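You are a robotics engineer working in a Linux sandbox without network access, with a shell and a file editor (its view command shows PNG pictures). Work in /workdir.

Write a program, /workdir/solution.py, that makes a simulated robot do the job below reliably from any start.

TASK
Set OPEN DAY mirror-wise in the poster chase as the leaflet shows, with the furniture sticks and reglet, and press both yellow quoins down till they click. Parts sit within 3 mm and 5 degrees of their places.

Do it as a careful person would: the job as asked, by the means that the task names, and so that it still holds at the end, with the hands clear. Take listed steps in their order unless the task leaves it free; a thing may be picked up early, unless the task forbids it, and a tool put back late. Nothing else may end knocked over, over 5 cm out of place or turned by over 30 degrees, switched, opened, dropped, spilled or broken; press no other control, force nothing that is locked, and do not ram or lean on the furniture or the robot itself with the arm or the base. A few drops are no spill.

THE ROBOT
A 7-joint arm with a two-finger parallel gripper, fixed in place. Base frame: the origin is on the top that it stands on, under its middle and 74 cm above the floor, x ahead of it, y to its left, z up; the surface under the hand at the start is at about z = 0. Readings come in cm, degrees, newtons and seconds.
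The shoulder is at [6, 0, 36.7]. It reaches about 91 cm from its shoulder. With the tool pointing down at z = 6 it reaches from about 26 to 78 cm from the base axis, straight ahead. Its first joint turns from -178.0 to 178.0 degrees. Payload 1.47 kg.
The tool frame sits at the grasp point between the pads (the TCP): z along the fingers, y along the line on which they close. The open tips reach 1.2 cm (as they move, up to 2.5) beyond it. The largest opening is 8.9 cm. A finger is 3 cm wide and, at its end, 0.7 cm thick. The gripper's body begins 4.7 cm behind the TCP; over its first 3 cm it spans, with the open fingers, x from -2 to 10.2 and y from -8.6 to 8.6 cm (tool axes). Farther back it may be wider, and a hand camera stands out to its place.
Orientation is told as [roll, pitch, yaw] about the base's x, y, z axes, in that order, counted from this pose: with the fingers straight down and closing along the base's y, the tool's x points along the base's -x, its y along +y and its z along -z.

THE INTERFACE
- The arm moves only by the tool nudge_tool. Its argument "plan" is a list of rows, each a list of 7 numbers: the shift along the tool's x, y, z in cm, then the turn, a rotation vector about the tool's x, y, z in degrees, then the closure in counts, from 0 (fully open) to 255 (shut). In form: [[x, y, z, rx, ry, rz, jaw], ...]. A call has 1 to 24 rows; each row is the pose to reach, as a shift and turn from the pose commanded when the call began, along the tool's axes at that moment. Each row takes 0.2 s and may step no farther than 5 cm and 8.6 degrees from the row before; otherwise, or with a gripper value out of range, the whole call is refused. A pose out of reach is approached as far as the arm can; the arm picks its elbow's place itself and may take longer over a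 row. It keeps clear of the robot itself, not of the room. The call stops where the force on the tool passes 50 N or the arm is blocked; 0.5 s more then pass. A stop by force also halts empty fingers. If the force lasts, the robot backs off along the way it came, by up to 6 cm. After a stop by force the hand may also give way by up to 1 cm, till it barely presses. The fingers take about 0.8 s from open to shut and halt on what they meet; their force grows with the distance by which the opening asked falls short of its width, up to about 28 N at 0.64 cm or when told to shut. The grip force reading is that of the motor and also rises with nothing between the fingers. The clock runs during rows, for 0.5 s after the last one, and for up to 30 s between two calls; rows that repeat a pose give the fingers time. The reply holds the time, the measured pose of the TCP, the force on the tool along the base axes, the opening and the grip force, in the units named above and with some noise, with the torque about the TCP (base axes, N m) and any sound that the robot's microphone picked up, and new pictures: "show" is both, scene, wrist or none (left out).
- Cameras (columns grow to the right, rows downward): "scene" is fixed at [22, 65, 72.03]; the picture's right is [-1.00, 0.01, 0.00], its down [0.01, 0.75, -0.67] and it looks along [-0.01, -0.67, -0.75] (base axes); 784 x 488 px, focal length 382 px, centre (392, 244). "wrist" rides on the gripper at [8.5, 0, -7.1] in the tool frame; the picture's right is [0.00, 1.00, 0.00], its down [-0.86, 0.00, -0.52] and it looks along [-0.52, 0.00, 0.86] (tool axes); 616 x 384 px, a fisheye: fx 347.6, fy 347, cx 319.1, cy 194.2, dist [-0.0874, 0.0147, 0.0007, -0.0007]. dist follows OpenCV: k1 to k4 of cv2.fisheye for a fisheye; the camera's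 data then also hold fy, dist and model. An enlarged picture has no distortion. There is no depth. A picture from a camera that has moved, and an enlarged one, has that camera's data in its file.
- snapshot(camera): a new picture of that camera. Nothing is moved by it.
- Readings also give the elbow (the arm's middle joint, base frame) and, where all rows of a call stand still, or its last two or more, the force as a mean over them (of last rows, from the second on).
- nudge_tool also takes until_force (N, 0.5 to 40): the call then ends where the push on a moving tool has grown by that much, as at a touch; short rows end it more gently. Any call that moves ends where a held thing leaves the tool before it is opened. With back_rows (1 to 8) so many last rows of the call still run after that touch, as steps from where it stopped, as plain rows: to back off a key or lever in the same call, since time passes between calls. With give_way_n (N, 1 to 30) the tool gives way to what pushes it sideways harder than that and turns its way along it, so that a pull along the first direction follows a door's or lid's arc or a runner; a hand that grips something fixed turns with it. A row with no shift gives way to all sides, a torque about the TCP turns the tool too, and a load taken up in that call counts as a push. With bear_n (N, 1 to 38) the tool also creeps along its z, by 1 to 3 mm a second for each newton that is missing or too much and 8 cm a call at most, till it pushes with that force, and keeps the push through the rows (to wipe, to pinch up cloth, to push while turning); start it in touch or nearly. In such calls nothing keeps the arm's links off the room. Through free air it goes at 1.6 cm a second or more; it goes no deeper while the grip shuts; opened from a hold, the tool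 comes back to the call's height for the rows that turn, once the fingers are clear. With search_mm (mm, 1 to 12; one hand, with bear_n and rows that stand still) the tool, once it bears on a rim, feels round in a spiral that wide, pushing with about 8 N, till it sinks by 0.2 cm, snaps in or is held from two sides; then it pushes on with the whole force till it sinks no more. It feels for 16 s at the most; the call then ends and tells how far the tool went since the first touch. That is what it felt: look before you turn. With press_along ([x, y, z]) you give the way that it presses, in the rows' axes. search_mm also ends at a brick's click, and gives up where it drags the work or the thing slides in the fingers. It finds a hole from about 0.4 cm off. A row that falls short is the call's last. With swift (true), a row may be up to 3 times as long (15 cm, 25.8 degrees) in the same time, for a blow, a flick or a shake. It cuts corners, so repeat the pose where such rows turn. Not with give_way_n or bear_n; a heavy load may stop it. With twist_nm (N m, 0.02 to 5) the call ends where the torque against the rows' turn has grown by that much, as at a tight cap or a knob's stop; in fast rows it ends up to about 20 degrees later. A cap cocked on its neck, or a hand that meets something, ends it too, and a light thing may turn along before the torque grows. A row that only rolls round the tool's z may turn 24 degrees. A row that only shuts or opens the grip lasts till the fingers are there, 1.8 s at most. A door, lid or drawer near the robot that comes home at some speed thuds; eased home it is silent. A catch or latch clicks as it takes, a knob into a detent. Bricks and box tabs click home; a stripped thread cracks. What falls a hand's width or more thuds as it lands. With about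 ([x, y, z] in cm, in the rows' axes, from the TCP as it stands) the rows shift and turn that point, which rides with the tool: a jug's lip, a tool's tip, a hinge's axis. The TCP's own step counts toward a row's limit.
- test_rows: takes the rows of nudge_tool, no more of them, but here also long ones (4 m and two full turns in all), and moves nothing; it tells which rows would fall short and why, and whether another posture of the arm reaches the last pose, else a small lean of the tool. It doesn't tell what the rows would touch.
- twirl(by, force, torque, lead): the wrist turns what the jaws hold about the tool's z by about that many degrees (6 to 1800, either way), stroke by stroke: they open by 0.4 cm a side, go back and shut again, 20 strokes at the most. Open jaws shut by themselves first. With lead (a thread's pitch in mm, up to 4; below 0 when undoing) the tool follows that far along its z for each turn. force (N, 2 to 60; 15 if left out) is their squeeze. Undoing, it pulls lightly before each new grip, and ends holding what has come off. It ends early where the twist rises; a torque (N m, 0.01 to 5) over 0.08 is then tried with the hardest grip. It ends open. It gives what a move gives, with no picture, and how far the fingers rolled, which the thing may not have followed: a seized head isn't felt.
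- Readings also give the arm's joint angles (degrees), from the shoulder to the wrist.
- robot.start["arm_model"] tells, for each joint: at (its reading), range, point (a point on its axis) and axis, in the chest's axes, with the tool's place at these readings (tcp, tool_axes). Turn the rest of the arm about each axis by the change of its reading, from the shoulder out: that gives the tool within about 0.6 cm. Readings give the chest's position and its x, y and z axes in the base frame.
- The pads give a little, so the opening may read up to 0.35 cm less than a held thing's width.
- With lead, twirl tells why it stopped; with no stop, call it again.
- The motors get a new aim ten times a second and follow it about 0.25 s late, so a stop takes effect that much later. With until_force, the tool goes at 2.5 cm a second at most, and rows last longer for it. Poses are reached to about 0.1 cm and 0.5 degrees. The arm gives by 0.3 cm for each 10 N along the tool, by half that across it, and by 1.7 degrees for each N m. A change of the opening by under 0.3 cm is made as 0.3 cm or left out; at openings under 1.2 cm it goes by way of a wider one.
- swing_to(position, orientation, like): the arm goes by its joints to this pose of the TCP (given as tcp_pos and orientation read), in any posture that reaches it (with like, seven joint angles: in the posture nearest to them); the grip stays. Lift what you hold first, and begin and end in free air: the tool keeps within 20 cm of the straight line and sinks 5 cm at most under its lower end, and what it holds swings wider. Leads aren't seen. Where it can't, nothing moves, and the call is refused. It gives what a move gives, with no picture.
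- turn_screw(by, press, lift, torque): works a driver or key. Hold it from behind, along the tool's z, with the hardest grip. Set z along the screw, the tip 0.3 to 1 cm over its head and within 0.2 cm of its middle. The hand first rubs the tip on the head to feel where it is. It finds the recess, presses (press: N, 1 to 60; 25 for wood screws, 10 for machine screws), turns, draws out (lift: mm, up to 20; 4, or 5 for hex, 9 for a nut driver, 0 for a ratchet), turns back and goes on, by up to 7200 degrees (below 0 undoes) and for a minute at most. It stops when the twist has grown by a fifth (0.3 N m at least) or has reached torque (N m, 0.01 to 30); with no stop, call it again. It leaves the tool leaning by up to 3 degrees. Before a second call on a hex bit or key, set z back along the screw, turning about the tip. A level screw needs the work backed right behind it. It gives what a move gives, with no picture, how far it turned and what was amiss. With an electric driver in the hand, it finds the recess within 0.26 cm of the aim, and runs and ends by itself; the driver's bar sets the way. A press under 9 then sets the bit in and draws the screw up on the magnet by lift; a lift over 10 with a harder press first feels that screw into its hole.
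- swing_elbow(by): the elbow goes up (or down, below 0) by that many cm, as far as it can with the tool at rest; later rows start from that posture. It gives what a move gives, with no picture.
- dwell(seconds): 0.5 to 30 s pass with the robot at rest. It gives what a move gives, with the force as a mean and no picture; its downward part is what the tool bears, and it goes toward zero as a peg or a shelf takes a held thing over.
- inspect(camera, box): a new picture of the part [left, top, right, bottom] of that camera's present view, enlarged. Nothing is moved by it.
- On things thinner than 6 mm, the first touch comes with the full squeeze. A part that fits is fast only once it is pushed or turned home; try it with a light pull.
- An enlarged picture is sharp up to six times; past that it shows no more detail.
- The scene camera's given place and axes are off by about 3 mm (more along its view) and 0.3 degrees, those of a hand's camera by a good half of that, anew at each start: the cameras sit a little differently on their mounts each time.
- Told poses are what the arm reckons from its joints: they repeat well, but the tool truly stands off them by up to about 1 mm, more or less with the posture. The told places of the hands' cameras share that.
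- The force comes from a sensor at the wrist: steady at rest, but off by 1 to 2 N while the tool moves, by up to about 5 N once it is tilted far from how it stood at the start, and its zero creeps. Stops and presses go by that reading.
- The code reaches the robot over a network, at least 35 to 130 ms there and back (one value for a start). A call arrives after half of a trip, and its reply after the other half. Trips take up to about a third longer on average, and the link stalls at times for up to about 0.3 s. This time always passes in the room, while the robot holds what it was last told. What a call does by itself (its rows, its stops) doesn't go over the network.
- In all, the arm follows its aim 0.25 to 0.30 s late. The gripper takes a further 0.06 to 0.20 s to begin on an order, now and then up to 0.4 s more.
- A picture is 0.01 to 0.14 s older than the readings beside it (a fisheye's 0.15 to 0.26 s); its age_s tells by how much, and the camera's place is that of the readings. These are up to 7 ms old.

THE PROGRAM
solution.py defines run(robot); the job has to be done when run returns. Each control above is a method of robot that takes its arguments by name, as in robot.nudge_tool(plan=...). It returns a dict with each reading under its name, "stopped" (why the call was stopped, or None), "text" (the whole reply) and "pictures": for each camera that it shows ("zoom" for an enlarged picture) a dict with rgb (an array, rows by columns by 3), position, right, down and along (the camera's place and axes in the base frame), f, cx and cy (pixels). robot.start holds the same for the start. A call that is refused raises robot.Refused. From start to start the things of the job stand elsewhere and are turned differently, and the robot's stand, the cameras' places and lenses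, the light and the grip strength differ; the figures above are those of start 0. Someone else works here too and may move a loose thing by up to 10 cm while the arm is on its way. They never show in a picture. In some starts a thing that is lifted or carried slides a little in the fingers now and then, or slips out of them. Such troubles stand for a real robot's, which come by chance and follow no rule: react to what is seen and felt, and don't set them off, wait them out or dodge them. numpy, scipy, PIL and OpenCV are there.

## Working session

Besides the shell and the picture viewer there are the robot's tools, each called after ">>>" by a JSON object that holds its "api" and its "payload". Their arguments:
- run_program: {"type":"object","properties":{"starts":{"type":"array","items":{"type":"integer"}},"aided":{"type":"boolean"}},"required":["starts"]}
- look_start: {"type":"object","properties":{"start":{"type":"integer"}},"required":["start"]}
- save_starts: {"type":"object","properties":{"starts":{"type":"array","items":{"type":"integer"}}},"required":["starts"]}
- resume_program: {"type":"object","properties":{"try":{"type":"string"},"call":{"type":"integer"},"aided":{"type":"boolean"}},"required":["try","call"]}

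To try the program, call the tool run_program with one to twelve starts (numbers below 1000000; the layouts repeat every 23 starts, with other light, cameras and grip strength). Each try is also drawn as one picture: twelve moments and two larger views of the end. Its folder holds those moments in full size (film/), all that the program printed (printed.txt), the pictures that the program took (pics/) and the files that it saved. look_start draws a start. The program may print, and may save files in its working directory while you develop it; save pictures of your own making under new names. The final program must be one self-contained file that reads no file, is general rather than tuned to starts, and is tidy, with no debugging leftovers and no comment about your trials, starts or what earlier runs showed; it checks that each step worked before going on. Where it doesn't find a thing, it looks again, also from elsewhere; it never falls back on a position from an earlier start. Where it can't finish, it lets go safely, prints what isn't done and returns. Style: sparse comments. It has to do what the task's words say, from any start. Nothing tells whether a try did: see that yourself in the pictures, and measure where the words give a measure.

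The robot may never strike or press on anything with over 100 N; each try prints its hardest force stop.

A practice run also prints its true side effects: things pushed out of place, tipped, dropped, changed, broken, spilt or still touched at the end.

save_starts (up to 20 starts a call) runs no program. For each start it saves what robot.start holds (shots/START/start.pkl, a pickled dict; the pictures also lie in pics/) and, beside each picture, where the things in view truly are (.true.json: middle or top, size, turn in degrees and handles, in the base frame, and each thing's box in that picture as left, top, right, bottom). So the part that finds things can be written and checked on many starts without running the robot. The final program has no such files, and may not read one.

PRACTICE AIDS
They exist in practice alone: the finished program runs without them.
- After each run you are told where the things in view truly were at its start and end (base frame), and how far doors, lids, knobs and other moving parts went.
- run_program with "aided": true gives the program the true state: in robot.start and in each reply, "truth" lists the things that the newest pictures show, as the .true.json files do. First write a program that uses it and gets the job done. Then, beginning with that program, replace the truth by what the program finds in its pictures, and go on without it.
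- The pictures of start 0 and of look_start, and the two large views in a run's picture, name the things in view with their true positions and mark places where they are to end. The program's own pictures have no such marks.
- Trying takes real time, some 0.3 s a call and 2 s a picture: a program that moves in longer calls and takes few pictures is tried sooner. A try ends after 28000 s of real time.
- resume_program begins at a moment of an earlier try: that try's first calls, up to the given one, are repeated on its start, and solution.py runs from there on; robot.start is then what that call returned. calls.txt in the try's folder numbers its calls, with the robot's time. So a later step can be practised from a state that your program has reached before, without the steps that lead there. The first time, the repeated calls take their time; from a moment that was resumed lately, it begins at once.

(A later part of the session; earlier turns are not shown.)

```bash
cd /workdir && cat src/5_job.py
```

```text
CARRY = 4.5
PATIENCE = 36


class Compositor:
    def __init__(self, robot):
        self.arm = Arm(robot)
        self.bench = self.held = self.grasp = self.stubborn = self.attempt = None
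        self.calibrated = self.disturbed = False
        self.tolerance = 0.24

    def held_box(self):
        return Box(inv(self.grasp), self.held.shape.size / 2) if self.held else None

    def swing(self, goal):
        """One leg of a way. If the hand meets something, it goes back and keeps away from there from then on."""
        arm, start = self.arm, (self.arm.aim, self.arm.joints)
        try:
            return arm.swing(goal)
        except Trouble as trouble:
            if 'left the tool' not in str(trouble):
                self.bench.fixtures += [Box(arm.pose @ box.pose, box.half + 1) for box in HAND_BODY]
                arm.follow(*start)
            raise

    def travel(self, goal):
        refused = []
        for _ in range(4):
            way = Router(self.arm, self.bench.obstacles(), self.held_box()).route(goal, refused)
            stuck = next((pose for pose in way if not self.swing(pose)), None)
            if stuck is None:
                return
            if stuck is goal:
                return self.arm.follow(goal, self.arm.links.inverse(goal))
            refused.append(stuck)
        raise Trouble('the arm finds no way')

    def vantages(self, target, distance, unlike=None):
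        """Hand poses from which the camera sees target, from another side than the view unlike, the handiest first."""
        arm, links = self.arm, self.arm.links
        points, wanted, options = self.bench.obstacles(), np.r_[ring(target, 3), ring(target, 7)], []
        eye = apply(inv(arm.lens.hand), arm.lens.eye)
        sight = apply(turn('y', -22), [0, 0, distance])
        for away, lean in itertools.product(range(-135, 136, 45), (10, -15, -33, 30, 45)):
            hand = shift(*target[:2], 1) @ pointing(links.azimuth(target) + away, lean) @ shift(*-(eye + sight))
            joints = links.inverse(hand)
            if joints is not None and clearance(points, hand, WIDE, self.held_box(), links.spheres(joints)) > 1.5:
                hidden = np.any([box.hides(apply(hand, eye), wanted) for box in self.bench.fixtures], 0)
                change = norm(untwist(inv(arm.aim) @ hand)[3:])
                sameness = max(0, 11 - norm(apply(hand, eye) - unlike.eye)) if unlike else 0
                options.append((6 * hidden.mean() + strain(joints) + change / 150 + abs(lean - 15) / 60 + sameness, hand))
        return [hand for _, hand in sorted(options, key=lambda option: option[0])]

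    def look_at(self, target, radius, distance, unlike=None):
        for hand in self.vantages(target, distance, unlike)[:4]:
            try:
                self.travel(hand)
            except Trouble:
                continue
            self.arm.grip(WIDE)
            return self.arm.zoom(ring(target, radius))
        raise Trouble('a place on the table cannot be seen')

    def panorama(self, height):
        """Wide pictures of the whole table, taken from above everything on it."""
        arm = self.arm

        def station(azimuth, radius, lean):
            return shift(*arm.links.shoulder[:2]) @ turn('z', azimuth) @ shift(radius, 0, height) @ pointing(0, lean)

        azimuth = arm.links.azimuth(arm.aim[:, 3])
        if self.bench:
            self.travel(station(azimuth, 38, 8))
        else:
            arm.move(raised(arm.aim, height + 2 - arm.aim[2, 3]))
            if not any(arm.swing(station(azimuth, radius, 8)) for radius in (38, 46, 30)):
                arm.move(station(azimuth, 38, 8))
        arm.grip(WIDE)
        side, views = -1 if azimuth < 0 else 1, []
        for goal, radius, lean in [(a, 36, 8) for a in (70, 35, 0, -35, -70)] + [(a, 44, 45) for a in (-54, -18, 18, 54)]:
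            arc = np.linspace(azimuth, side * goal, 2 + int(abs(side * goal - azimuth) / 20))[1:]
            if not arm.swing(station(arc[-1], radius, lean)):
                arm.move(*[station(a, radius, lean) for a in arc])
            views.append(arm.snapshot())
            azimuth = side * goal
        return views

    def survey(self, height=40.0):
        views = self.panorama(height)
        brightness = balance_colours(self.arm.camera, views)
        leaflet = find_leaflet(views)
        fixtures = ROBOT_STAND + ([] if leaflet is None else leaflet_boxes(leaflet))
        table = TableMap(views, brightness, fixtures)
        fits = [fit(views, chase_outline, pose, reaches=(1.2, 0.6, 0.3), screens=fixtures + chase_walls(pose))
                for pose in chase_guesses(views, Grid((0, -75), (90, 75), RIM, 0.3), fixtures)]
        if not fits:
            raise Trouble('the chase is not in sight')
        chase = max(fits, key=lambda result: result[1])[0]
        known = fixtures + [Box(chase, np.array([*OUTER, RIM]))]
        spots = patches(table.grid, table.warm & ~table.near(known[1:], 0.5))
        fixtures += table.strangers(known) + ([] if leaflet is None else [table.backdrop(leaflet)])
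        earlier, self.bench = self.bench, Bench(table, fixtures, chase)
        if self.calibrated:
            self.bench.chase, self.bench.placed, self.bench.last_seen = earlier.chase, earlier.placed, earlier.last_seen
            self.bench.loose = earlier.loose
        else:
            self.measure_chase()
        self.explore(spots)

    def over_chase(self, height, turned=0.0):
        middle = self.bench.chase[:2, 3]
        return shift(*middle, height) @ pointing(self.arm.links.azimuth(middle) + turned)

    def view_chase(self, height, turned=0.0):
        self.travel(self.over_chase(height, turned))
        self.arm.grip(WIDE)
        return self.arm.zoom(Box(self.bench.chase, np.array([*OUTER, RIM])).grown(1.0).skin(4.0))

    def measure_chase(self):
        """Feels the chase's floor for the true level, then calibrates the camera on the chase."""
        arm, bench = self.arm, self.bench
        touch = self.over_chase(FLOOR + tip_reach(0))
        self.travel(raised(touch, 4))
        arm.grip(0)
        arm.feel(raised(touch, 0.8))
        felt = arm.feel(raised(touch, -0.7), 3.0, 0.08)
        level = arm.pose[2, 3] - touch[2, 3]
        arm.move(raised(touch, 4))
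        if felt and abs(level) < 0.6:
            arm.set_level(level)
        views = [self.view_chase(height, turned) for height, turned in ((14, -115), (14, 0), (14, 115), (28, 0))]
        bench.chase, share = calibrate(arm.camera, views, raised(bench.chase, -bench.chase[2, 3]))
        self.calibrated = share > 0.35
        if not self.calibrated:
            arm.camera.mount = np.eye(4)
            raise Trouble('the chase is not where it seemed to be')

    def find_chase(self, turned=0.0):
        """Looks at the chase, and for it if it has been moved; returns the picture."""
        bench, view = self.bench, self.view_chase(15, turned)
        if bench.track_chase(view):
            return view
        self.travel(self.over_chase(32, turned))
        wide = self.arm.snapshot()
        poses = chase_guesses([wide], Grid.around(bench.chase[:3, 3], 32, RIM, 0.3), bench.fixtures)
        if any(bench.track_chase(wide, guess=pose) for pose in poses):
            view = self.view_chase(15, turned)
            if bench.track_chase(view, guess=bench.chase):
                return view
        raise Trouble('the chase is not to be seen')

    def explore(self, spots):
        """Looks closely at each spot that no known part explains."""
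        bench, eye = self.bench, self.arm.aim[:3, 3]
        while True:
            spots = [spot for spot in spots if all(part.box().distance(spot) > 0.3 for part in bench.parts())
                     and all(box.distance(spot) > 1 for box in bench.fixtures)]
            if not spots:
                return
            spots.sort(key=lambda spot: norm(spot - eye))
            eye = spots.pop(0)
            with suppress(Trouble):
                self.look_round(eye)

    def look_round(self, place):
        self.bench.observe(self.look_at(place, 16, 36), place, 17)

    def study(self, shape, spot, radius):
        """Looks for one part near a spot, however it may lie."""
        first = self.look_at(spot, shape.radius + radius, 26)
        views = first, self.look_at(spot, shape.radius + radius, 26, first)
        score, part = self.bench.locate(views, shape, spot, radius)
        if score > SURE:
            self.bench.loose.append(part)
            self.bench.unknown = [spot for spot in self.bench.unknown if part.box().distance(spot) > 1.5]

    def search(self, shape):
        """The looks in which a lost part may turn up, the likeliest first."""
        if shape in self.bench.last_seen:
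            place = self.bench.last_seen[shape]
            yield functools.partial(self.study, shape, place, 9)
            for spot in [place, *sorted(ring(place, 9)[::3], key=norm)]:
                yield functools.partial(self.look_round, spot)
        for _ in range(2):
            for spot in sorted(self.bench.unknown, key=lambda spot: norm(spot - self.arm.aim[:3, 3]))[:5]:
                yield functools.partial(self.study, shape, spot, 4 + shape.radius / 2)
            yield self.survey

    def find(self, shape):
        looks = self.search(shape)
        while not self.bench.candidates(shape):
            look = next(looks, None)
            if look is None:
                raise Trouble(f'no loose {shape.name} is to be seen')
            with suppress(Trouble):
                look()
        return self.bench.candidates(shape)

    def sight(self, part):
        """Measures a loose part from where the hand is, if enough of it shows from there."""
        bench, place = self.bench, part.pose[:3, 3]
        view = self.arm.zoom(np.r_[ring(place, part.shape.radius + 2.5), part.box().corners()])
        if bench.shown(view, part) < 0.45:
            return
        if bench.lies_flat(part):
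            seen = bench.identify(view, place, 1.5, bench.kin(part.shape), part)
        else:
            score, shape, pose = judge(view, part.shape, part.pose, bench.screens(place, part),
                                       spread=(0.3, 0.3, 0.1, 2, 2, 3))
            seen = Part(shape, bench.settled(shape, pose)) if score > 0.55 else None
        if seen and seen.twin and seen.twin.shape is part.shape:
            seen = seen.twin
        if not seen or seen.shape is not part.shape:
            bench.forget(part)
            bench.loose += [seen] if seen else []
            raise Trouble(f'the {part.shape.name} is not where it was')
        part.pose = min((seen.pose @ alike for alike in part.shape.alike), key=lambda pose: norm(pose - part.pose))
        part.twin = seen.twin

    def reach_for(self, part, slot):
        """Brings the open fingers just over the part, planning anew after each look at it."""
        arm, transfer = self.arm, Planner(self.arm, self.bench, part, slot).plan()
        for _ in range(4):
            self.attempt = transfer.pick
            self.travel(hover_over(transfer.pick))
            arm.grip(max(transfer.opening, 5.5))
            for close in (False, True):
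                self.sight(part)
                earlier, transfer = transfer, Planner(arm, self.bench, part, slot).revise(transfer)
                if norm(untwist(inv(earlier.pick) @ transfer.pick) / (2, 2, 2, 10, 10, 10)) > 1:
                    break
                arm.jaw = jaw_counts(transfer.opening if close else max(transfer.opening, 5.5))
                arm.move(raised(transfer.pick, 3.0))
            else:
                return transfer
        raise Trouble(f'the {part.shape.name} does not stay in one place')

    def pick(self, part, slot):
        arm, transfer = self.arm, self.reach_for(part, slot)
        self.bench.forget(part)
        blocked = arm.feel(transfer.pick, 6.0, 0.4) > 0.25
        if not blocked:
            arm.grip(0)
        if blocked or not -0.55 < arm.opening - transfer.width < 0.8:
            arm.grip(transfer.opening)
            arm.move(raised(transfer.pick, 3.5), hover_over(transfer.pick))
            raise Trouble(f'the fingers did not get hold of the {part.shape.name}')
        self.held, self.grasp, self.attempt, self.bench.failed = part, transfer.grasp, None, []
        arm.move(raised(transfer.pick, max(1.5, CARRY - part.box().corners()[:, 2].min())), step=1.5)
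        return transfer

    def slide(self, part):
        """Presses the shut fingertips on a part and draws it to where it can be taken."""
        arm, before = self.arm, part.pose
        hand, way = Planner(arm, self.bench, part).sliding()
        self.attempt = hand
        arm.grip(0)
        self.travel(drawn_back(hand))
        self.sight(part)
        if apart(part.pose, before) > 0.4:
            return
        self.bench.forget(part)
        touched = not arm.feel(raised(hand, 0.7)) and arm.feel(raised(hand, -0.55), 3.0, 0.1)
        if touched:
            arm.feel(raised(arm.aim, -0.13), 25.0)
            arm.feel(shift(*way) @ arm.aim, 25.0)
        arm.move(raised(arm.aim, 0.7), drawn_back(arm.aim), step=2.0)
        if not touched:
            raise Trouble(f'the fingertips did not find the {part.shape.name}')
        self.bench.failed.append(hand)
        self.attempt = None
        self.look_round(before[:3, 3] + way)

    def release(self, opening):
        part = self.held
        part.pose = self.bench.flattened(part.shape, self.arm.aim @ inv(self.grasp))
        part.twin = self.held = None
        self.bench.loose.append(part)
        self.arm.grip(opening)
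        top = part.box().corners()[:, 2].max()
        self.arm.move(raised(self.arm.aim, max(4.0, top + 4.5 - self.arm.aim[2, 3])), step=1.5)

    def put_down(self, target, width, leeway=0.7):
        arm, hand = self.arm, target @ self.grasp
        self.travel(raised(hand, CARRY))
        left = arm.feel(raised(hand, 0.7), 5.0, 0.35)
        left += 0.7 if left else arm.feel(raised(hand, 0.03), 4.0, 0.15)
        if not left and target[2, 3] > 3:
            arm.feel(raised(hand, -0.5), 2.5, 0.06)
        if left > leeway:
            arm.move(raised(hand, CARRY))
            self.bench.unknown.append(target[:3, 3])
            raise Trouble(f'the {self.held.shape.name} met something on its way down')
        self.release(width + 1.1)

    def check_grasp(self):
        """Measures how the held part sits between the fingers."""
        arm, shape = self.arm, self.held.shape
        pose = arm.pose @ inv(self.grasp)
        view = arm.zoom(Box(pose, shape.size / 2 + 0.8).skin(1.0))
        top = inv(self.grasp)[2, 3] - shape.size[2] / 2
        shade = [] if shape.glyph else [Box.between((-1.3, -0.8, top - 0.01), (1.3, 0.8, top), arm.pose)]
        score, _, pose = judge(view, shape, pose, shade, 0.25, spread=(0.3, 0.1, 0.15, 0.1, 0.3, 0.3), axes=arm.pose)
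        slides = [arm.pose @ shift(x, 0, z + 2) @ turn('y', pitch) @ shift(z=-2) @ inv(self.grasp) for x, z, pitch in
                  ((0, 0, 0), (0.7, 0, 0), (-0.7, 0, 0), (0, 0.5, 0), (0, 0, 8), (0, 0, -8))]
        slid = max((judge(view, shape, start, shade, 0.25, spread=(0.5, 0.1, 0.3, 0.1, 5, 0.3), axes=arm.pose) for start in slides),
                   key=lambda result: result[0])
        if slid[0] > score + 0.06:
            score, _, pose = slid
        if score < (0.45 if shape.kind == 'quoin' else 0.58):
            raise Trouble(f'the {shape.name} does not sit in the fingers as it should')
        self.grasp = inv(pose) @ arm.pose

    def insert(self, slot):
        """Lowers the held part into the chase a little short of its place, against its left neighbour."""
        arm, bench, shape = self.arm, self.bench, slot.shape
        snug = slot.narrow and shape.size[0] > 15
        aside = 0.0 if shape.kind == 'quoin' else 0.4
        height = 1.38 if slot.narrow else 0.25 if shape.kind == 'quoin' else 0.1

        def hand(x, y, z, pitch=-3.0 * snug):
            return slot.pose(bench.chase) @ shift(x, y, z) @ turn('y', pitch) @ self.grasp

        self.travel(hand(aside, -slot.gap, CARRY - FLOOR))
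        held = Box(arm.pose @ inv(self.grasp), shape.size / 2 + 0.3)
        if not bench.track_chase(arm.snapshot(), [held]):
            raise Trouble('the chase is not where it was')
        self.check_grasp()
        arm.move(hand(aside, -slot.gap, 3.0))
        left = arm.feel(hand(aside, -slot.gap, height), 5.0, 0.25)
        if left > (1.0 if shape.kind == 'quoin' else 0.15 if slot.narrow else 0.5):
            arm.move(hand(aside, -slot.gap, CARRY - FLOOR))
            raise Trouble(f'the {slot.title} met something on its way down')
        if shape.kind != 'quoin':
            height += left + 0.08 * (left > 0)
            x = -0.08 + arm.feel(hand(-0.08, -slot.gap, height), 3.5, 0.08)
            if snug:
                arm.feel(hand(x + 0.07, -slot.gap, height, 0.0), 4.0, 0.1)
            if slot.narrow:
                arm.feel(hand(x + 0.07, -0.08, height, 0.0), 3.5, 0.1)
        self.release(shape.size[1] + 0.45)

    def inspect(self, part, slot):
        """Measures a part in the chase from above; returns its offset from its place, in the slot's axes."""
        arm, place, radius = self.arm, part.pose[:3, 3], part.shape.radius
        self.travel(shift(*place[:2], 9 + radius) @ pointing(heading_of(arm.aim)) @ shift(radius - 7))
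        arm.grip(WIDE)
        pose = self.bench.measure(arm.zoom(ring(place, radius + 1.0)), part)
        if pose is None:
            self.bench.forget(part)
            raise Trouble(f'the {slot.title} is not where it was put')
        part.pose = pose
        if not slot.nearly_holds(self.bench.chase, part):
            raise Trouble(f'the {slot.title} is not near its place')
        return slot.offset(self.bench.chase, pose)

    def handiest(self, pose):
        """Of the two hand poses that put the fingers in the same place, the easier one."""
        def cost(hand):
            joints = self.arm.links.inverse(hand)
            if joints is None:
                return np.inf
            return strain(joints) + abs(joints[6] - self.arm.joints[6]) / 60

        return min((pose, pose @ turn('z', 180)), key=cost)

    def push(self, part, slot, sideways):
        """Pushes a part home with the fingers, along the slot's y or sideways to the left; False if they have no room."""
        arm, shape = self.arm, part.shape
        x, y, _, _, _, yaw = slot.offset(self.bench.chase, part.pose)
        length, width, height = shape.size
        slant = abs(np.sin(np.radians(yaw)))
        if sideways:
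            beside = 0.0 if shape.kind == 'letter' else -0.45 if slot.narrow else -0.9
            opening, heading, tips = 0.0, 90, 1.55 if shape.kind == 'letter' else 0.95
            end = np.array([length / 2 + FINGER - 0.1, beside])
            start = end + (max(x, 0) + 0.45 + 1.5 * slant, 0)
        elif slot.narrow:
            # One finger goes between the stick and the wall, the other outside the chase.
            opening, heading, tips = 4.2, 0, 1.0
            wall = width / 2 + (1.4 if slot.yaw else 1.5)
            end = np.array([0, -width / 2 - opening / 2 - FINGER + 0.12])
            start = np.array([0, (y - width / 2 - wall) / 2 - opening / 2 - FINGER / 2])
        elif shape.kind == 'letter':
            opening, heading, tips = 0.0, 0, 1.7
            end = np.array([max(0.0, 1.75 - length / 2), -width / 2 - FINGER + 0.1])
            start = end + (0, y - 0.4 - 1.5 * slant)
        else:
            opening, heading, tips = 6.0, 90, 0.22
            end = np.array([0, -width / 2 - FINGER_HALF_WIDTH + 0.12])
            start = end + (0, y - 0.5 - 4 * slant)
        frame = slot.pose(self.bench.chase) @ shift(z=tips - height / 2 + tip_reach(opening))
        begin = self.handiest(frame @ shift(*start) @ pointing(heading))
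        finish = frame @ shift(*end - start) @ inv(frame) @ begin
        self.travel(raised(begin, 4.0 - tips))
        arm.grip(opening)
        blocked = arm.feel(begin, 5.0, 0.3) > 0.3
        if not blocked:
            arm.feel(finish, 6.0, 0.15)
            arm.move(shift(*0.35 * unit((begin - finish)[:3, 3])) @ arm.pose)
            part.pose = slot.pose(self.bench.chase) @ (shift(0, y) if sideways else shift(x, 0))
        arm.move(raised(arm.aim, 4))
        return not blocked

    def hemmed_in(self, slot):
        return any(later in self.bench.placed for later in FORME[FORME.index(slot) + 1:])

    def push_home(self, part, slot):
        """Pushes till the part is seen at home; what is left after a push each way is the camera's error."""
        slack = {False: 0.1, True: 0.12}
        for _ in range(6):
            x, y, _, _, _, yaw = self.inspect(part, slot)
            sideways = bool(y > -slack[False] and abs(yaw) < 2.5)
            if sideways and (x < slack[True] or slot.yaw):
                return
            slack[sideways] += 0.08
            if not self.push(part, slot, sideways):
                if self.hemmed_in(slot):
                    return
                break
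        raise Trouble(f'the {slot.title} does not go home')

    def press(self, part, slot):
        """Presses a quoin down, harder each time, till it clicks."""
        arm = self.arm
        self.inspect(part, slot)
        seat = self.handiest(slot.pose(self.bench.chase) @ shift(z=part.shape.top + tip_reach(0)) @ pointing(0))
        arm.grip(0)
        self.travel(raised(seat, 2.6))
        level = arm.feel(seat, 4.0, 0.25) < 1.1
        for force in (16, 25, 33, 40):
            if level and not arm.clicked:
                arm.feel(raised(seat, -2.0), force, 0.1)
        arm.move(raised(seat, 4))
        if not arm.clicked:
            raise Trouble(f'the {slot.title} has not clicked')

    def misplaced(self, tolerance):
        """The slots whose parts look out of place from two sides, with the pose seen, if any."""
        bench, suspects = self.bench, {slot: None for slot in self.bench.placed if slot.shape.kind != 'quoin'}
        for turned in (-45, 60):
            view = self.find_chase(turned) if suspects else None
            for slot in list(suspects):
                pose = suspects[slot] = bench.measure(view, bench.placed[slot])
                if pose is None:
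                    shaded = not slot.shape.glyph and self.hemmed_in(slot)
                    fine = shaded or bench.shown(view, bench.placed[slot]) < 0.5
                else:
                    x, y, _, _, _, yaw = slot.offset(bench.chase, pose)
                    fine = np.hypot(x, y) < tolerance and abs(yaw) < 4
                if fine:
                    del suspects[slot]
        return suspects

    def review(self):
        """Takes up again what has shifted in the forme since it was placed."""
        bench, suspects = self.bench, self.misplaced(self.tolerance)
        self.disturbed = False
        self.tolerance = self.tolerance + 0.05 if suspects else 0.24
        for slot, pose in suspects.items():
            part = bench.placed.pop(slot)
            bench.forget(part)
            if pose is not None:
                bench.loose.append(Part(part.shape, pose))

    def transfer(self, part, slot=None):
        try:
            transfer = self.pick(part, slot)
        except Cramped:
            return self.slide(part)
        if transfer.target is None:
            self.grasp, self.arm.clicked = inv(transfer.alike) @ self.grasp, False
            self.insert(slot)
        else:
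            self.put_down(transfer.target, transfer.width)

    def open_slots(self):
        return [slot for slot in FORME if not self.bench or slot not in self.bench.placed]

    def advance(self):
        """Does the next thing that the forme needs."""
        bench, stubborn, self.stubborn = self.bench, self.stubborn, None
        for slot, part in itertools.product(self.open_slots()[::-1], bench.loose):
            if part is not stubborn and slot.nearly_holds(bench.chase, part):
                self.stubborn = part
                (self.press if part.shape.kind == 'quoin' else self.push_home)(part, slot)
                part.pose, bench.placed[slot] = slot.pose(bench.chase), part
                bench.loose.remove(part)
                self.disturbed = self.open_slots() == FORME[-2:]
                return
        slot = self.open_slots()[0]
        for part in bench.loose:
            if part.shape is not slot.shape and bench.in_chase(part.pose[:3, 3], 2.0):
                return self.transfer(part)
        self.transfer(min(self.find(slot.shape), key=lambda part: apart(part.pose, bench.chase) + 50 * bool(part.twin)), slot)

    def free_hand(self):
        """Sets down whatever is still in the fingers."""
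        arm, part = self.arm, self.held
        arm.settle()
        if part is None:
            return
        part.pose = arm.pose @ inv(self.grasp)
        if arm.opening < 0.25:
            self.held = None
            self.bench.forget(part)
            return
        target = Planner(arm, self.bench, part).destination(self.grasp, arm.opening + 0.1, part.pose)
        if target is None:
            raise Trouble('there is no free place on the table')
        self.put_down(target, arm.opening + 0.1, CARRY)

    def recover(self):
        """Frees the hand and looks at the place where something went wrong."""
        place, part = self.arm.pose[:3, 3], self.held
        if self.attempt is not None:
            self.bench.failed.append(self.attempt)
            place, self.attempt = self.attempt[:3, 3], None
        self.free_hand()
        if self.bench.in_chase(place, 8.0):
            self.disturbed = len(self.open_slots()) > 1
            with suppress(Trouble):
                self.find_chase()
        if part and part not in self.bench.loose:
            self.study(part.shape, place, 9)
        self.look_round(place)

    def work(self):
        steps, amiss = collections.Counter(), False
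        while self.open_slots() and max(steps.values(), default=0) < PATIENCE:
            steps[self.open_slots()[0]] += 1
            step = self.survey if not self.calibrated else self.recover if amiss or self.held else \
                self.review if self.disturbed else self.advance
            try:
                step()
                amiss = False
            except Trouble as trouble:
                print(f'{trouble}; looking again')
                amiss = step != self.recover

    def finish(self):
        """Lets go, moves the hand clear and tells what is not done."""
        arm, undone = self.arm, self.open_slots()
        with suppress(Trouble):
            self.free_hand()
        with suppress(Trouble):
            if self.held:
                arm.feel(raised(arm.aim, -arm.aim[2, 3]))
                self.release(arm.opening + 1.0)
        if self.calibrated:
            try:
                undone += self.misplaced(0.33)
            except Trouble as trouble:
                print(f'the forme could not be checked: {trouble}')
        with suppress(Trouble):
            arm.move(raised(arm.aim, max(0.0, 24 - arm.aim[2, 3])))
        print('not done: ' + ', '.join(slot.title for slot in undone) if undone else 'OPEN DAY is set and locked')


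def run(robot):
    compositor = Compositor(robot)
    try:
        compositor.work()
    finally:
        compositor.finish()
```

```bash
cd /workdir && cat src/4_bench.py
```

```text
SURE = 0.66
NOTHING = np.zeros((0, 3))


def guesses(shapes, tumbled=False):
    return [(shape, rest) for shape in shapes for rest in (shape.tumbled_rests() if tumbled else shape.usual_rests())]


def ring(middle, radius):
    return np.array([apply(shift(*middle[:2]) @ turn('z', a), [radius, 0, 1]) for a in range(0, 360, 30)])


class Bench:
    """What is known to stand on the table."""

    def __init__(self, table, fixtures, chase):
        self.table, self.fixtures, self.chase = table, fixtures, chase
        self.loose, self.placed, self.unknown, self.last_seen, self.failed = [], {}, [], {}, []

    def has_failed(self, hand):
        """Whether reaching for a part with this hand pose has gone wrong twice."""
        return sum(norm((hand - other) * (5, 5, 5, 1)) < 1.5 for other in self.failed) > 1

    def parts(self, but=None):
        return [part for part in (*self.loose, *self.placed.values()) if part is not but]

    def missing(self):
        """The shapes that may still lie about."""
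        known = [slot.shape for slot in self.placed]
        return [shape for shape in SHAPES.values() if known.count(shape) < 1 + (shape.name == 'short stick')]

    def kin(self, shape):
        return [other for other in self.missing() if (other.kind, other.colour) == (shape.kind, shape.colour)]

    def candidates(self, shape):
        if not any(part.shape is shape for part in self.loose):
            self.loose = [part.twin if part.twin and part.twin.shape is shape else part for part in self.loose]
        return [part for part in self.loose if part.shape is shape]

    def boxes(self, but=None):
        return self.fixtures + chase_walls(self.chase) + [part.box() for part in self.parts(but)]

    def screens(self, near, but=None):
        small = [box for box in self.boxes(but)[len(self.fixtures):] if box.distance(at_height(near, 1)) < 13]
        return [box.grown(0.5) for box in self.fixtures] + small

    def obstacles(self, but=None):
        boxes = self.boxes(but) + [Box(shift(*spot[:2], 1.2), np.array([2, 2, 1.2])) for spot in self.unknown]
        return np.concatenate([box.skin(0.55 if box.half[2] < 1.2 and box.half.max() < 11 else 1.5) for box in boxes])

    def in_chase(self, point, margin=0.0):
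        return (abs(apply(inv(self.chase), at_height(point, 0))[:2]) < np.array(INNER) + margin).all()

    def ground(self, point):
        return FLOOR if self.in_chase(point) else 0.0

    def forget(self, part):
        self.last_seen[part.shape] = part.pose[:3, 3]
        if part in self.loose:
            self.loose.remove(part)

    def shown(self, view, part):
        """The share of the part's top that the view sees."""
        top = at_height(part.box().skin(1.0), part.box().corners()[:, 2].max())
        return view.sees(top, self.screens(part.pose[:3, 3], part)).mean()

    def identify(self, view, spot, radius, shapes, but=None):
        screens, results = self.screens(spot, but), []
        for tumbled in (False, True):
            results += recognise(view, spot, radius, guesses(shapes, tumbled), screens, self.ground(spot))[:1]
            if results and results[0][0] > 0.78 and results[0][1].kind != 'quoin':
                break
        score, shape, pose = max(results, key=lambda t: t[0] - 0.03 * (tilt(t[2]) > 135), default=(0, None, None))
        if score < SURE:
            return None
        part, length = Part(shape, pose), shape.size[0]
        front, back = 1 * view.sees(apply(pose, np.outer((1, -1), (length / 2 + 0.3, 0, 0))), screens)
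        for other in self.kin(shape):
            if other is not shape and not shape.glyph and front + back < 2:
                part.twin = Part(other, pose @ shift((front - back) * (length - other.size[0]) / 2), part)
        return part

    def measure(self, view, part):
        """The pose of a part that stands in the chase, or None if it is not about where it should be."""
        place = part.pose[:3, 3]
        results = recognise(view, place, 1.0, [(part.shape, np.eye(4))], self.screens(place, part), FLOOR)
        return results[0][2] if results and results[0][0] > 0.5 else None

    def track_chase(self, view, hidden=(), guess=None):
        """Brings the pose of the chase and of what is in it up to date; False if it is not there."""
        before = self.chase
        if guess is not None:
            self.move_chase(guess)
        spread, reaches = ((0.3, 0.3, 0.001, 0.001, 0.001, 0.2), ()) if guess is None else (LYING, (1.2, 0.6))
        screens = self.screens(self.chase[:3, 3]) + list(hidden)
        pose, share = fit([view], chase_outline, self.chase, spread, reaches + (0.4, 0.2, 0.1), screens)
        self.move_chase(pose if share > 0.3 else before)
        return share > 0.3

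    def move_chase(self, pose):
        for part in self.placed.values():
            part.pose = pose @ inv(self.chase) @ part.pose
        self.chase = pose

    def locate(self, views, shape, spot, radius):
        """Finds a part that may lean or lie on other things, from two sides; returns it with its score."""
        screens, results = self.screens(spot), []
        rests = [(shape, lean @ rest) for rest in shape.usual_rests() + shape.tumbled_rests() for lean in shape.leans()]
        for (view, other), ground in itertools.product((views, views[::-1]), (0.2, 2.4)):
            for _, _, pose in match_stencils(view, spot, radius, rests, screens, ground, self.parts())[:4]:
                ray = (view.eye - pose[:3, 3]) / (view.eye[2] - pose[2, 3])
                pose = max((shift(*ray * rise) @ pose for rise in np.arange(-1.2, 1.3, 0.4)),
                           key=lambda pose: likeness(other, shape, pose, screens))
                for reaches in ((0.8, 0.5), (0.4, 0.2, 0.1)):
                    pose, share = fit_part(views, shape, pose, spread=LOOSE, reaches=reaches, screens=screens)
                if not self.taken(pose):
                    score = 0.3 * share + 0.35 * sum(likeness(each, shape, pose, screens) for each in views)
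                    results.append((score, Part(shape, self.settled(shape, pose))))
        return max(results, key=lambda t: t[0], default=(0.0, None))

    def taken(self, pose):
        return any(part.box().distance(pose[:3, 3]) < 0.1 for part in self.parts())

    def flattened(self, shape, pose):
        frame = resting_frame(pose)
        return shape.resting(turn('z', bearing(frame[:, 0])) @ inv(frame) @ pose, *pose[:2, 3], self.ground(pose[:3, 3]))

    def settled(self, shape, pose):
        """The pose, laid flat on the ground if it is nearly so."""
        flat = self.flattened(shape, pose)
        sunk = pose[2, 3] < flat[2, 3]
        return flat if sunk or abs(apply(flat - pose, shape.corners)).max() < 0.3 else pose

    def lies_flat(self, part):
        return part.pose[2, 3] < 4 and self.settled(part.shape, part.pose) is not part.pose

    def observe(self, view, middle, radius):
        """Brings the loose parts round a place up to date from a picture."""
        for part in list(self.loose):
            screens = self.screens(part.pose[:3, 3], part)
            if self.shown(view, part) > 0.75 and judge(view, part.shape, part.pose, screens)[0] < 0.5:
                self.forget(part)
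        grid = Grid.around(middle, radius, 0.0, 0.15)
        self.unknown = [spot for spot in self.unknown
                        if norm(spot[:2] - middle[:2]) > radius or not view.sees(spot[None])[0]]
        warm = (evidence(view, grid, [])['any'] > 0) & (self.table.margin(grid.points) > 0.3)
        for _ in range(3):
            for box in [box.grown(1.2) for box in self.fixtures] + self.boxes():
                warm[warm] = ~box.grown(0.4).hides(view.eye, grid.points[warm])
            count, unknown = len(self.loose), []
            for spot in patches(grid, warm):
                spot += (view.eye - spot) / view.eye[2]
                part = self.identify(view, spot, 3.5, self.missing())
                if part and not self.taken(part.pose):
                    self.loose.append(part)
                else:
                    unknown.append(spot)
            if len(self.loose) == count:
                break
        self.unknown += unknown

    def free_spots(self, part):
        """Open places within easy reach to set a part down on, the best first."""
        spots = Grid((0, -70), (75, 70), 1.0, 2.0).points.reshape(-1, 3)
        distance = norm(spots[:, :2] - (6, 0), axis=1)
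        boxes = self.boxes(part) + [Box(self.chase, np.array([*OUTER, RIM]))]
        room = np.min([box.distance(at_height(spots, np.clip(box.pose[2, 3], 1, 8))) for box in boxes]
                      + [box.distance(spots) - 3 for box in self.fixtures]
                      + [norm(spots - spot, axis=1) - 3 for spot in self.unknown] + [self.table.margin(spots) - 1], 0)
        round_a_corner = np.any([box.hides(at_height(self.chase[:3, 3], 8), spots) for box in self.fixtures], 0)
        cost = (abs(distance - 43) / 8 - np.minimum(room, part.shape.radius + 4)
                + norm(spots - part.pose[:3, 3], axis=1) / 25 + 20 * round_a_corner)
        chosen = []
        for i in np.argsort(cost):
            spacing = 3.9 if len(chosen) < 6 else 5.9
            if room[i] > 2.5 and 24 < distance[i] < 72 and all(norm(spots[i] - spot) > spacing for spot in chosen):
                chosen.append(spots[i])
        return chosen[:40]


@dataclass(eq=False)
class Slot:
    """A place in the forme. Its part is lowered short of it by gap and then pushed home along the slot's y."""
    title: str
    name: str
    x: float
    y: float
    yaw: float = 0.0
    gap: float = 1.05
    depth: float = 1.3

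    @property
    def shape(self):
        return SHAPES[self.name]

    @property
    def narrow(self):
        return self.shape.kind == 'stick' and self.gap < 1

    def pose(self, chase):
        return chase @ shift(self.x, self.y, FLOOR + self.shape.size[2] / 2) @ turn('z', self.yaw)

    def offset(self, chase, pose):
        offsets = [untwist(inv(self.pose(chase)) @ pose @ alike) for alike in self.shape.alike]
        return min(offsets, key=lambda six: norm(six[3:]))

    def nearly_holds(self, chase, part):
        x, y, z, roll, pitch, yaw = self.offset(chase, part.pose)
        return (part.shape is self.shape and -0.4 < x < 0.6 + self.gap and -self.gap - 0.6 < y < 0.4 and z < 1.0
                and abs(yaw) < 12 and max(abs(roll), abs(pitch)) < 5)


FORME = [
    Slot('head stick', 'short stick', -1.5, 7.05, gap=1.85, depth=1.2),
    Slot('letter N', 'N', -6.45, 3.7), Slot('letter E', 'E', -3.2, 3.7),
    Slot('letter P', 'P', -0.15, 3.7), Slot('letter O', 'O', 3.3, 3.7),
    Slot('reglet', 'reglet', -1.5, 0.75, gap=1.85, depth=1.2),
    Slot('letter Y', 'Y', -6.0, -2.2), Slot('letter A', 'A', -1.4, -2.2), Slot('letter D', 'D', 3.05, -2.2),
    Slot('foot stick', 'short stick', -1.5, -5.55, gap=0.36, depth=0.5),
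    Slot('side stick', 'long stick', 6.05, 0.0, 90, gap=0.31, depth=0.5),
    Slot('long quoin', 'long quoin', -1.5, -7.12, gap=0.0, depth=0.6),
    Slot('short quoin', 'short quoin', 7.56, 0.0, 90, gap=0.0, depth=0.6),
]


@dataclass
class Transfer:
    """Take the part lying at source with the hand at pick; once it is held, the hand is at grasp in its frame.

    Then set it down at target, or bring it to the chase with its frame turned by alike.
    """
    source: np.ndarray
    pick: np.ndarray
    grasp: np.ndarray
    opening: float
    width: float
    cost: float = 0.0
    target: np.ndarray = None
    alike: np.ndarray = None


def resting_frame(pose):
    """The part's frame with its axes swapped so that z is the one nearest to upward."""
    swaps = [np.eye(4), turn('x', 180)] + [turn(axis, angle) for axis in 'xy' for angle in (90, -90)]
    return min((pose @ swap for swap in swaps), key=tilt)


def hover_over(hand):
    return raised(hand, 3.5) @ shift(1.5, 0, -5.5)


def drawn_back(hand):
    return raised(hand, 0.7) @ shift(z=-7)


class Planner:
    """Chooses how to take one part and where to put it on its way to the slot; with no slot, just out of the way."""

    def __init__(self, arm, bench, part, slot=None):
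        self.margin, self.targets, self.prospects = 0.65, {}, {}
        self.links, self.bench, self.part, self.shape, self.slot = arm.links, bench, part, part.shape, slot
        self.points, self.spots = bench.obstacles(part), bench.free_spots(part)

    def effort(self, hand, opening, margin):
        joints = self.links.inverse(hand)
        if joints is None or clearance(self.points, hand, opening, None, self.links.spheres(joints), margin) < 0:
            return np.inf
        return strain(joints)

    def approach(self, pose, hand, width, cost=0.0):
        """The transfer that starts with this grasp of the part lying at pose, if the hand can get there."""
        # Plans for later steps keep more room, so that they still hold once the part has been measured again.
        margin = self.margin + 0.4 * (pose is not self.part.pose)
        if self.links.stretch(hand) > STRETCH - margin / 2 or self.bench.has_failed(hand):
            return None
        own = Box(pose, self.shape.size / 2).skin(0.5)
        near = self.points[norm(self.points - hand[:3, 3], axis=1) < 24]
        if clearance(near, hand, width, margin=margin) < 0:
            return None
        for extra, penalty in ((1.8, 0), (2.8, 0.1), (1.1, 0.3), (0.7, 0.8), (4.2, 0.8)):
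            opening = min(width + extra, WIDE)
            if clearance(np.r_[near, own], hand, opening, margin=margin) > 0:
                cost += penalty + self.effort(hand, opening, margin)
                ways = (raised(hand, 1.2), raised(hand, 4), hover_over(hand))
                if cost < np.inf and all(self.effort(way, opening, margin) < np.inf for way in ways):
                    return Transfer(pose, hand, inv(pose) @ hand, opening, width, cost)
                break
        return None

    def final(self, pose):
        """The transfer from pose straight into the chase, if there is one."""
        length, width, height = self.shape.size
        offset = max(0.0, 1.85 - length / 2)
        options = []
        for heading, alike in itertools.product((0, 180), self.shape.alike):
            if tilt(pose @ alike) < 3:
                grasp = shift(offset, 0, height / 2 - self.slot.depth + tip_reach(width)) @ pointing(heading)
                cost = self.effort(raised(self.slot.pose(self.bench.chase), 3.5) @ grasp, width, 0.3)
                transfer = self.approach(pose, pose @ alike @ grasp, width, cost)
                options += [replace(transfer, alike=alike)] if transfer else []
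        return min(options, key=lambda transfer: transfer.cost, default=None)

    def holds(self, pose, leans):
        """The hand poses that would grip the part at pose firmly, with width and cost, the plainest first."""
        options = []
        for heading in (0, 90, 180, 270):
            frame = resting_frame(pose) @ turn('z', heading)
            length, width, height = abs(frame[:3, :3].T @ pose[:3, :3]) @ self.shape.size
            away = abs(wrap(bearing(frame[:, 0]) - self.links.azimuth(frame[:, 3])))
            offsets = (0, -2.5, 2.5, -5, 5) if length > 10 else (0, -0.8, 0.8)
            for lean, offset in itertools.product(leans, offsets if width < 7 else ()):
                droop = abs(np.sin(np.radians(lean))) * (FINGER_HALF_WIDTH + 0.1)
                tips = max(0.22 + droop, height - 1.5 if height < 10 else height / 2)
                hand = frame @ shift(offset, 0, tips - height / 2) @ pointing(0, lean) @ shift(z=-tip_reach(width))
                if self.bite(inv(pose) @ hand, width) > min(0.5, 0.4 * height):
                    options.append((hand, width, abs(lean) / 35 + abs(offset) / length * 3 + (away / 110) ** 2))
        return sorted(options, key=lambda option: option[2])

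    def grasps(self, pose):
        return filter(None, (self.approach(pose, *hold) for hold in self.holds(pose, (0, 15, -15, 30, -30, 40, 50, 57))))

    def bite(self, grasp, width):
        """How far the part's faces reach in between the pads."""
        x, y, z = apply(inv(grasp), self.shape.faces).T
        depth = np.minimum(FINGER_HALF_WIDTH - abs(x), tip_reach(width) - z)
        return min(depth[out > out.max() - 0.1].max() for out in (y, -y))

    def righting(self, pose):
        """A transfer in which a quarter turn of the hand brings the part nearer to upright, if there is one."""
        turns = self.shape.quarter_turns(pose)
        holds = self.holds(pose, (55, 60, 50, -35, -30)) if turns else ()
        for (pick, width, cost), angle in itertools.product(holds, (90, -90)):
            grasp = inv(pose) @ pick
            result = pick @ turn('y', angle) @ inv(grasp)
            hand = self.shape.resting(inv(resting_frame(result)) @ result, 0, 0) @ grasp
            if hand[2, 2] > -0.4 or self.shape.quarter_turns(result) >= turns or clearance(NOTHING, hand, width) < 0:
                continue
            transfer, key = self.approach(pose, pick, width, cost), tuple(grasp.round(2).ravel())
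            if transfer and key not in self.targets:
                self.targets[key] = self.destination(grasp, width, result)
            if transfer and self.targets[key] is not None:
                return replace(transfer, target=self.targets[key])
        return None

    def prospect(self, pose):
        """The cost of the next step, were the part lying at pose."""
        if norm((pose - self.part.pose) * (5, 5, 5, 1)) < 2:
            return np.inf
        key = tuple(pose.round(2).ravel())
        if self.slot and key not in self.prospects:
            transfer = self.final(pose) or self.righting(pose)
            self.prospects[key] = transfer.cost if transfer else np.inf
        return self.prospects.get(key, 0.0)

    def destination(self, grasp, width, attitude):
        """A pose on the table, as level as attitude allows, that this grasp can reach and the job can go on from."""
        attitude = inv(resting_frame(attitude)) @ attitude
        best = np.inf, None
        for count, spot in enumerate(self.spots):
            for yaw in range(0, 360, 30):
                pose = self.shape.resting(turn('z', yaw + self.links.azimuth(spot)) @ attitude, *spot[:2])
                box = Box(pose, self.shape.size / 2)
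                if box.distance(self.points).min() < 1.5 or self.bench.table.margin(box.corners()).min() < 2.5:
                    continue
                transfer = self.approach(pose, pose @ grasp, width, 0.3 * count)
                if transfer and transfer.cost < best[0]:
                    best = min(best, (transfer.cost + self.prospect(pose), pose), key=lambda option: option[0])
            if best[0] < 2.5 + 0.7 * count:
                break
        return best[1]

    def fetching(self, pose):
        """A transfer to a place on the table where the part is easier to take."""
        for transfer in itertools.islice(self.grasps(pose), 10):
            transfer.target = self.destination(transfer.grasp, transfer.width, pose)
            if transfer.target is not None:
                return transfer
        raise Cramped(f'there is no room to take the {self.shape.name}')

    def ways_out(self):
        """The shifts by which the part can slide to where it can be taken, the roomiest first."""
        def room(way):
            box = Box(shift(*way) @ self.part.pose, self.shape.size / 2)
            return min(box.distance(self.points).min(), self.bench.table.margin(box.corners()).min())

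        def cost(way):
            place = self.part.pose[:3, 3] + way
            return abs(norm((place - self.links.shoulder)[:2]) - 43) / 4 - min(room(way), 4) + norm(way) / 10

        least = min(room(np.zeros(3)), 1.0) - 0.15
        ways = [apply(turn('z', angle), (length, 0, 0)) for angle in range(0, 360, 15) for length in (2, 4, 7, 10)]
        for way in sorted(ways, key=cost):
            if all(room(way * k / 8) > least for k in range(1, 9)) and any(self.grasps(shift(*way) @ self.part.pose)):
                yield way

    def touches(self, spot):
        """The feasible hand poses with the shut fingertips on a spot, the plainest first."""
        options = []
        near = self.points[norm(self.points - spot, axis=1) < 26]
        slants = ((0, 0), (25, 0), (-25, 0), (42, 0), (-42, 0), (55, 0), (0, 52), (0, -52))
        for heading, slant in itertools.product(range(0, 360, 15), slants):
            lowest = np.sign(slant) * (FINGER_HALF_WIDTH, -FINGER)
            hand = shift(*spot) @ pointing(heading, *slant) @ shift(*lowest, -tip_reach(0))
            if clearance(near, raised(hand, 0.7), 0, margin=self.margin) > 0 and not self.bench.has_failed(hand):
                effort = max(self.effort(pose, 0, self.margin) for pose in (hand, raised(hand, 0.7), drawn_back(hand)))
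                options.append((effort + norm(slant) / 35, hand))
        return [hand for cost, hand in sorted(options, key=lambda option: option[0]) if cost < np.inf]

    def sliding(self):
        """A hand pose with the fingertips on the part, on its middle or else its leading end, and the way to draw it."""
        frame = resting_frame(self.part.pose)
        half = abs(frame[:3, :3].T @ self.part.pose[:3, :3]) @ self.shape.size / 2
        ways, touches = list(itertools.islice(self.ways_out(), 8)), functools.cache(self.touches)
        for share, way in itertools.product((0, 1), ways):
            lead = share * np.maximum(half - 0.6, 0) * np.round(unit(way) @ frame[:3, :3])
            for hand in touches(tuple(apply(frame, at_height(lead, half[2])))):
                if all(self.effort(shift(*way * k / 4) @ hand, 0, self.margin) < np.inf for k in range(1, 5)):
                    return hand, way
        raise Trouble(f'there is no way to get at the {self.shape.name}')

    def plan(self):
        pose = self.part.pose
        return self.slot and (self.final(pose) or self.righting(pose)) or self.fetching(pose)

    def revise(self, earlier):
        """The earlier transfer for where the part is now known to lie, or a new one if that no longer does."""
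        hand, margin, self.margin = self.part.pose @ inv(earlier.source) @ earlier.pick, self.margin, 0.3
        transfer, self.margin = self.approach(self.part.pose, hand, earlier.width), margin
        if transfer is None or norm((hand - earlier.pick) * (5, 5, 5, 1)) > 2:
            return self.plan()
        return replace(earlier, source=self.part.pose, pick=hand, opening=transfer.opening)
```

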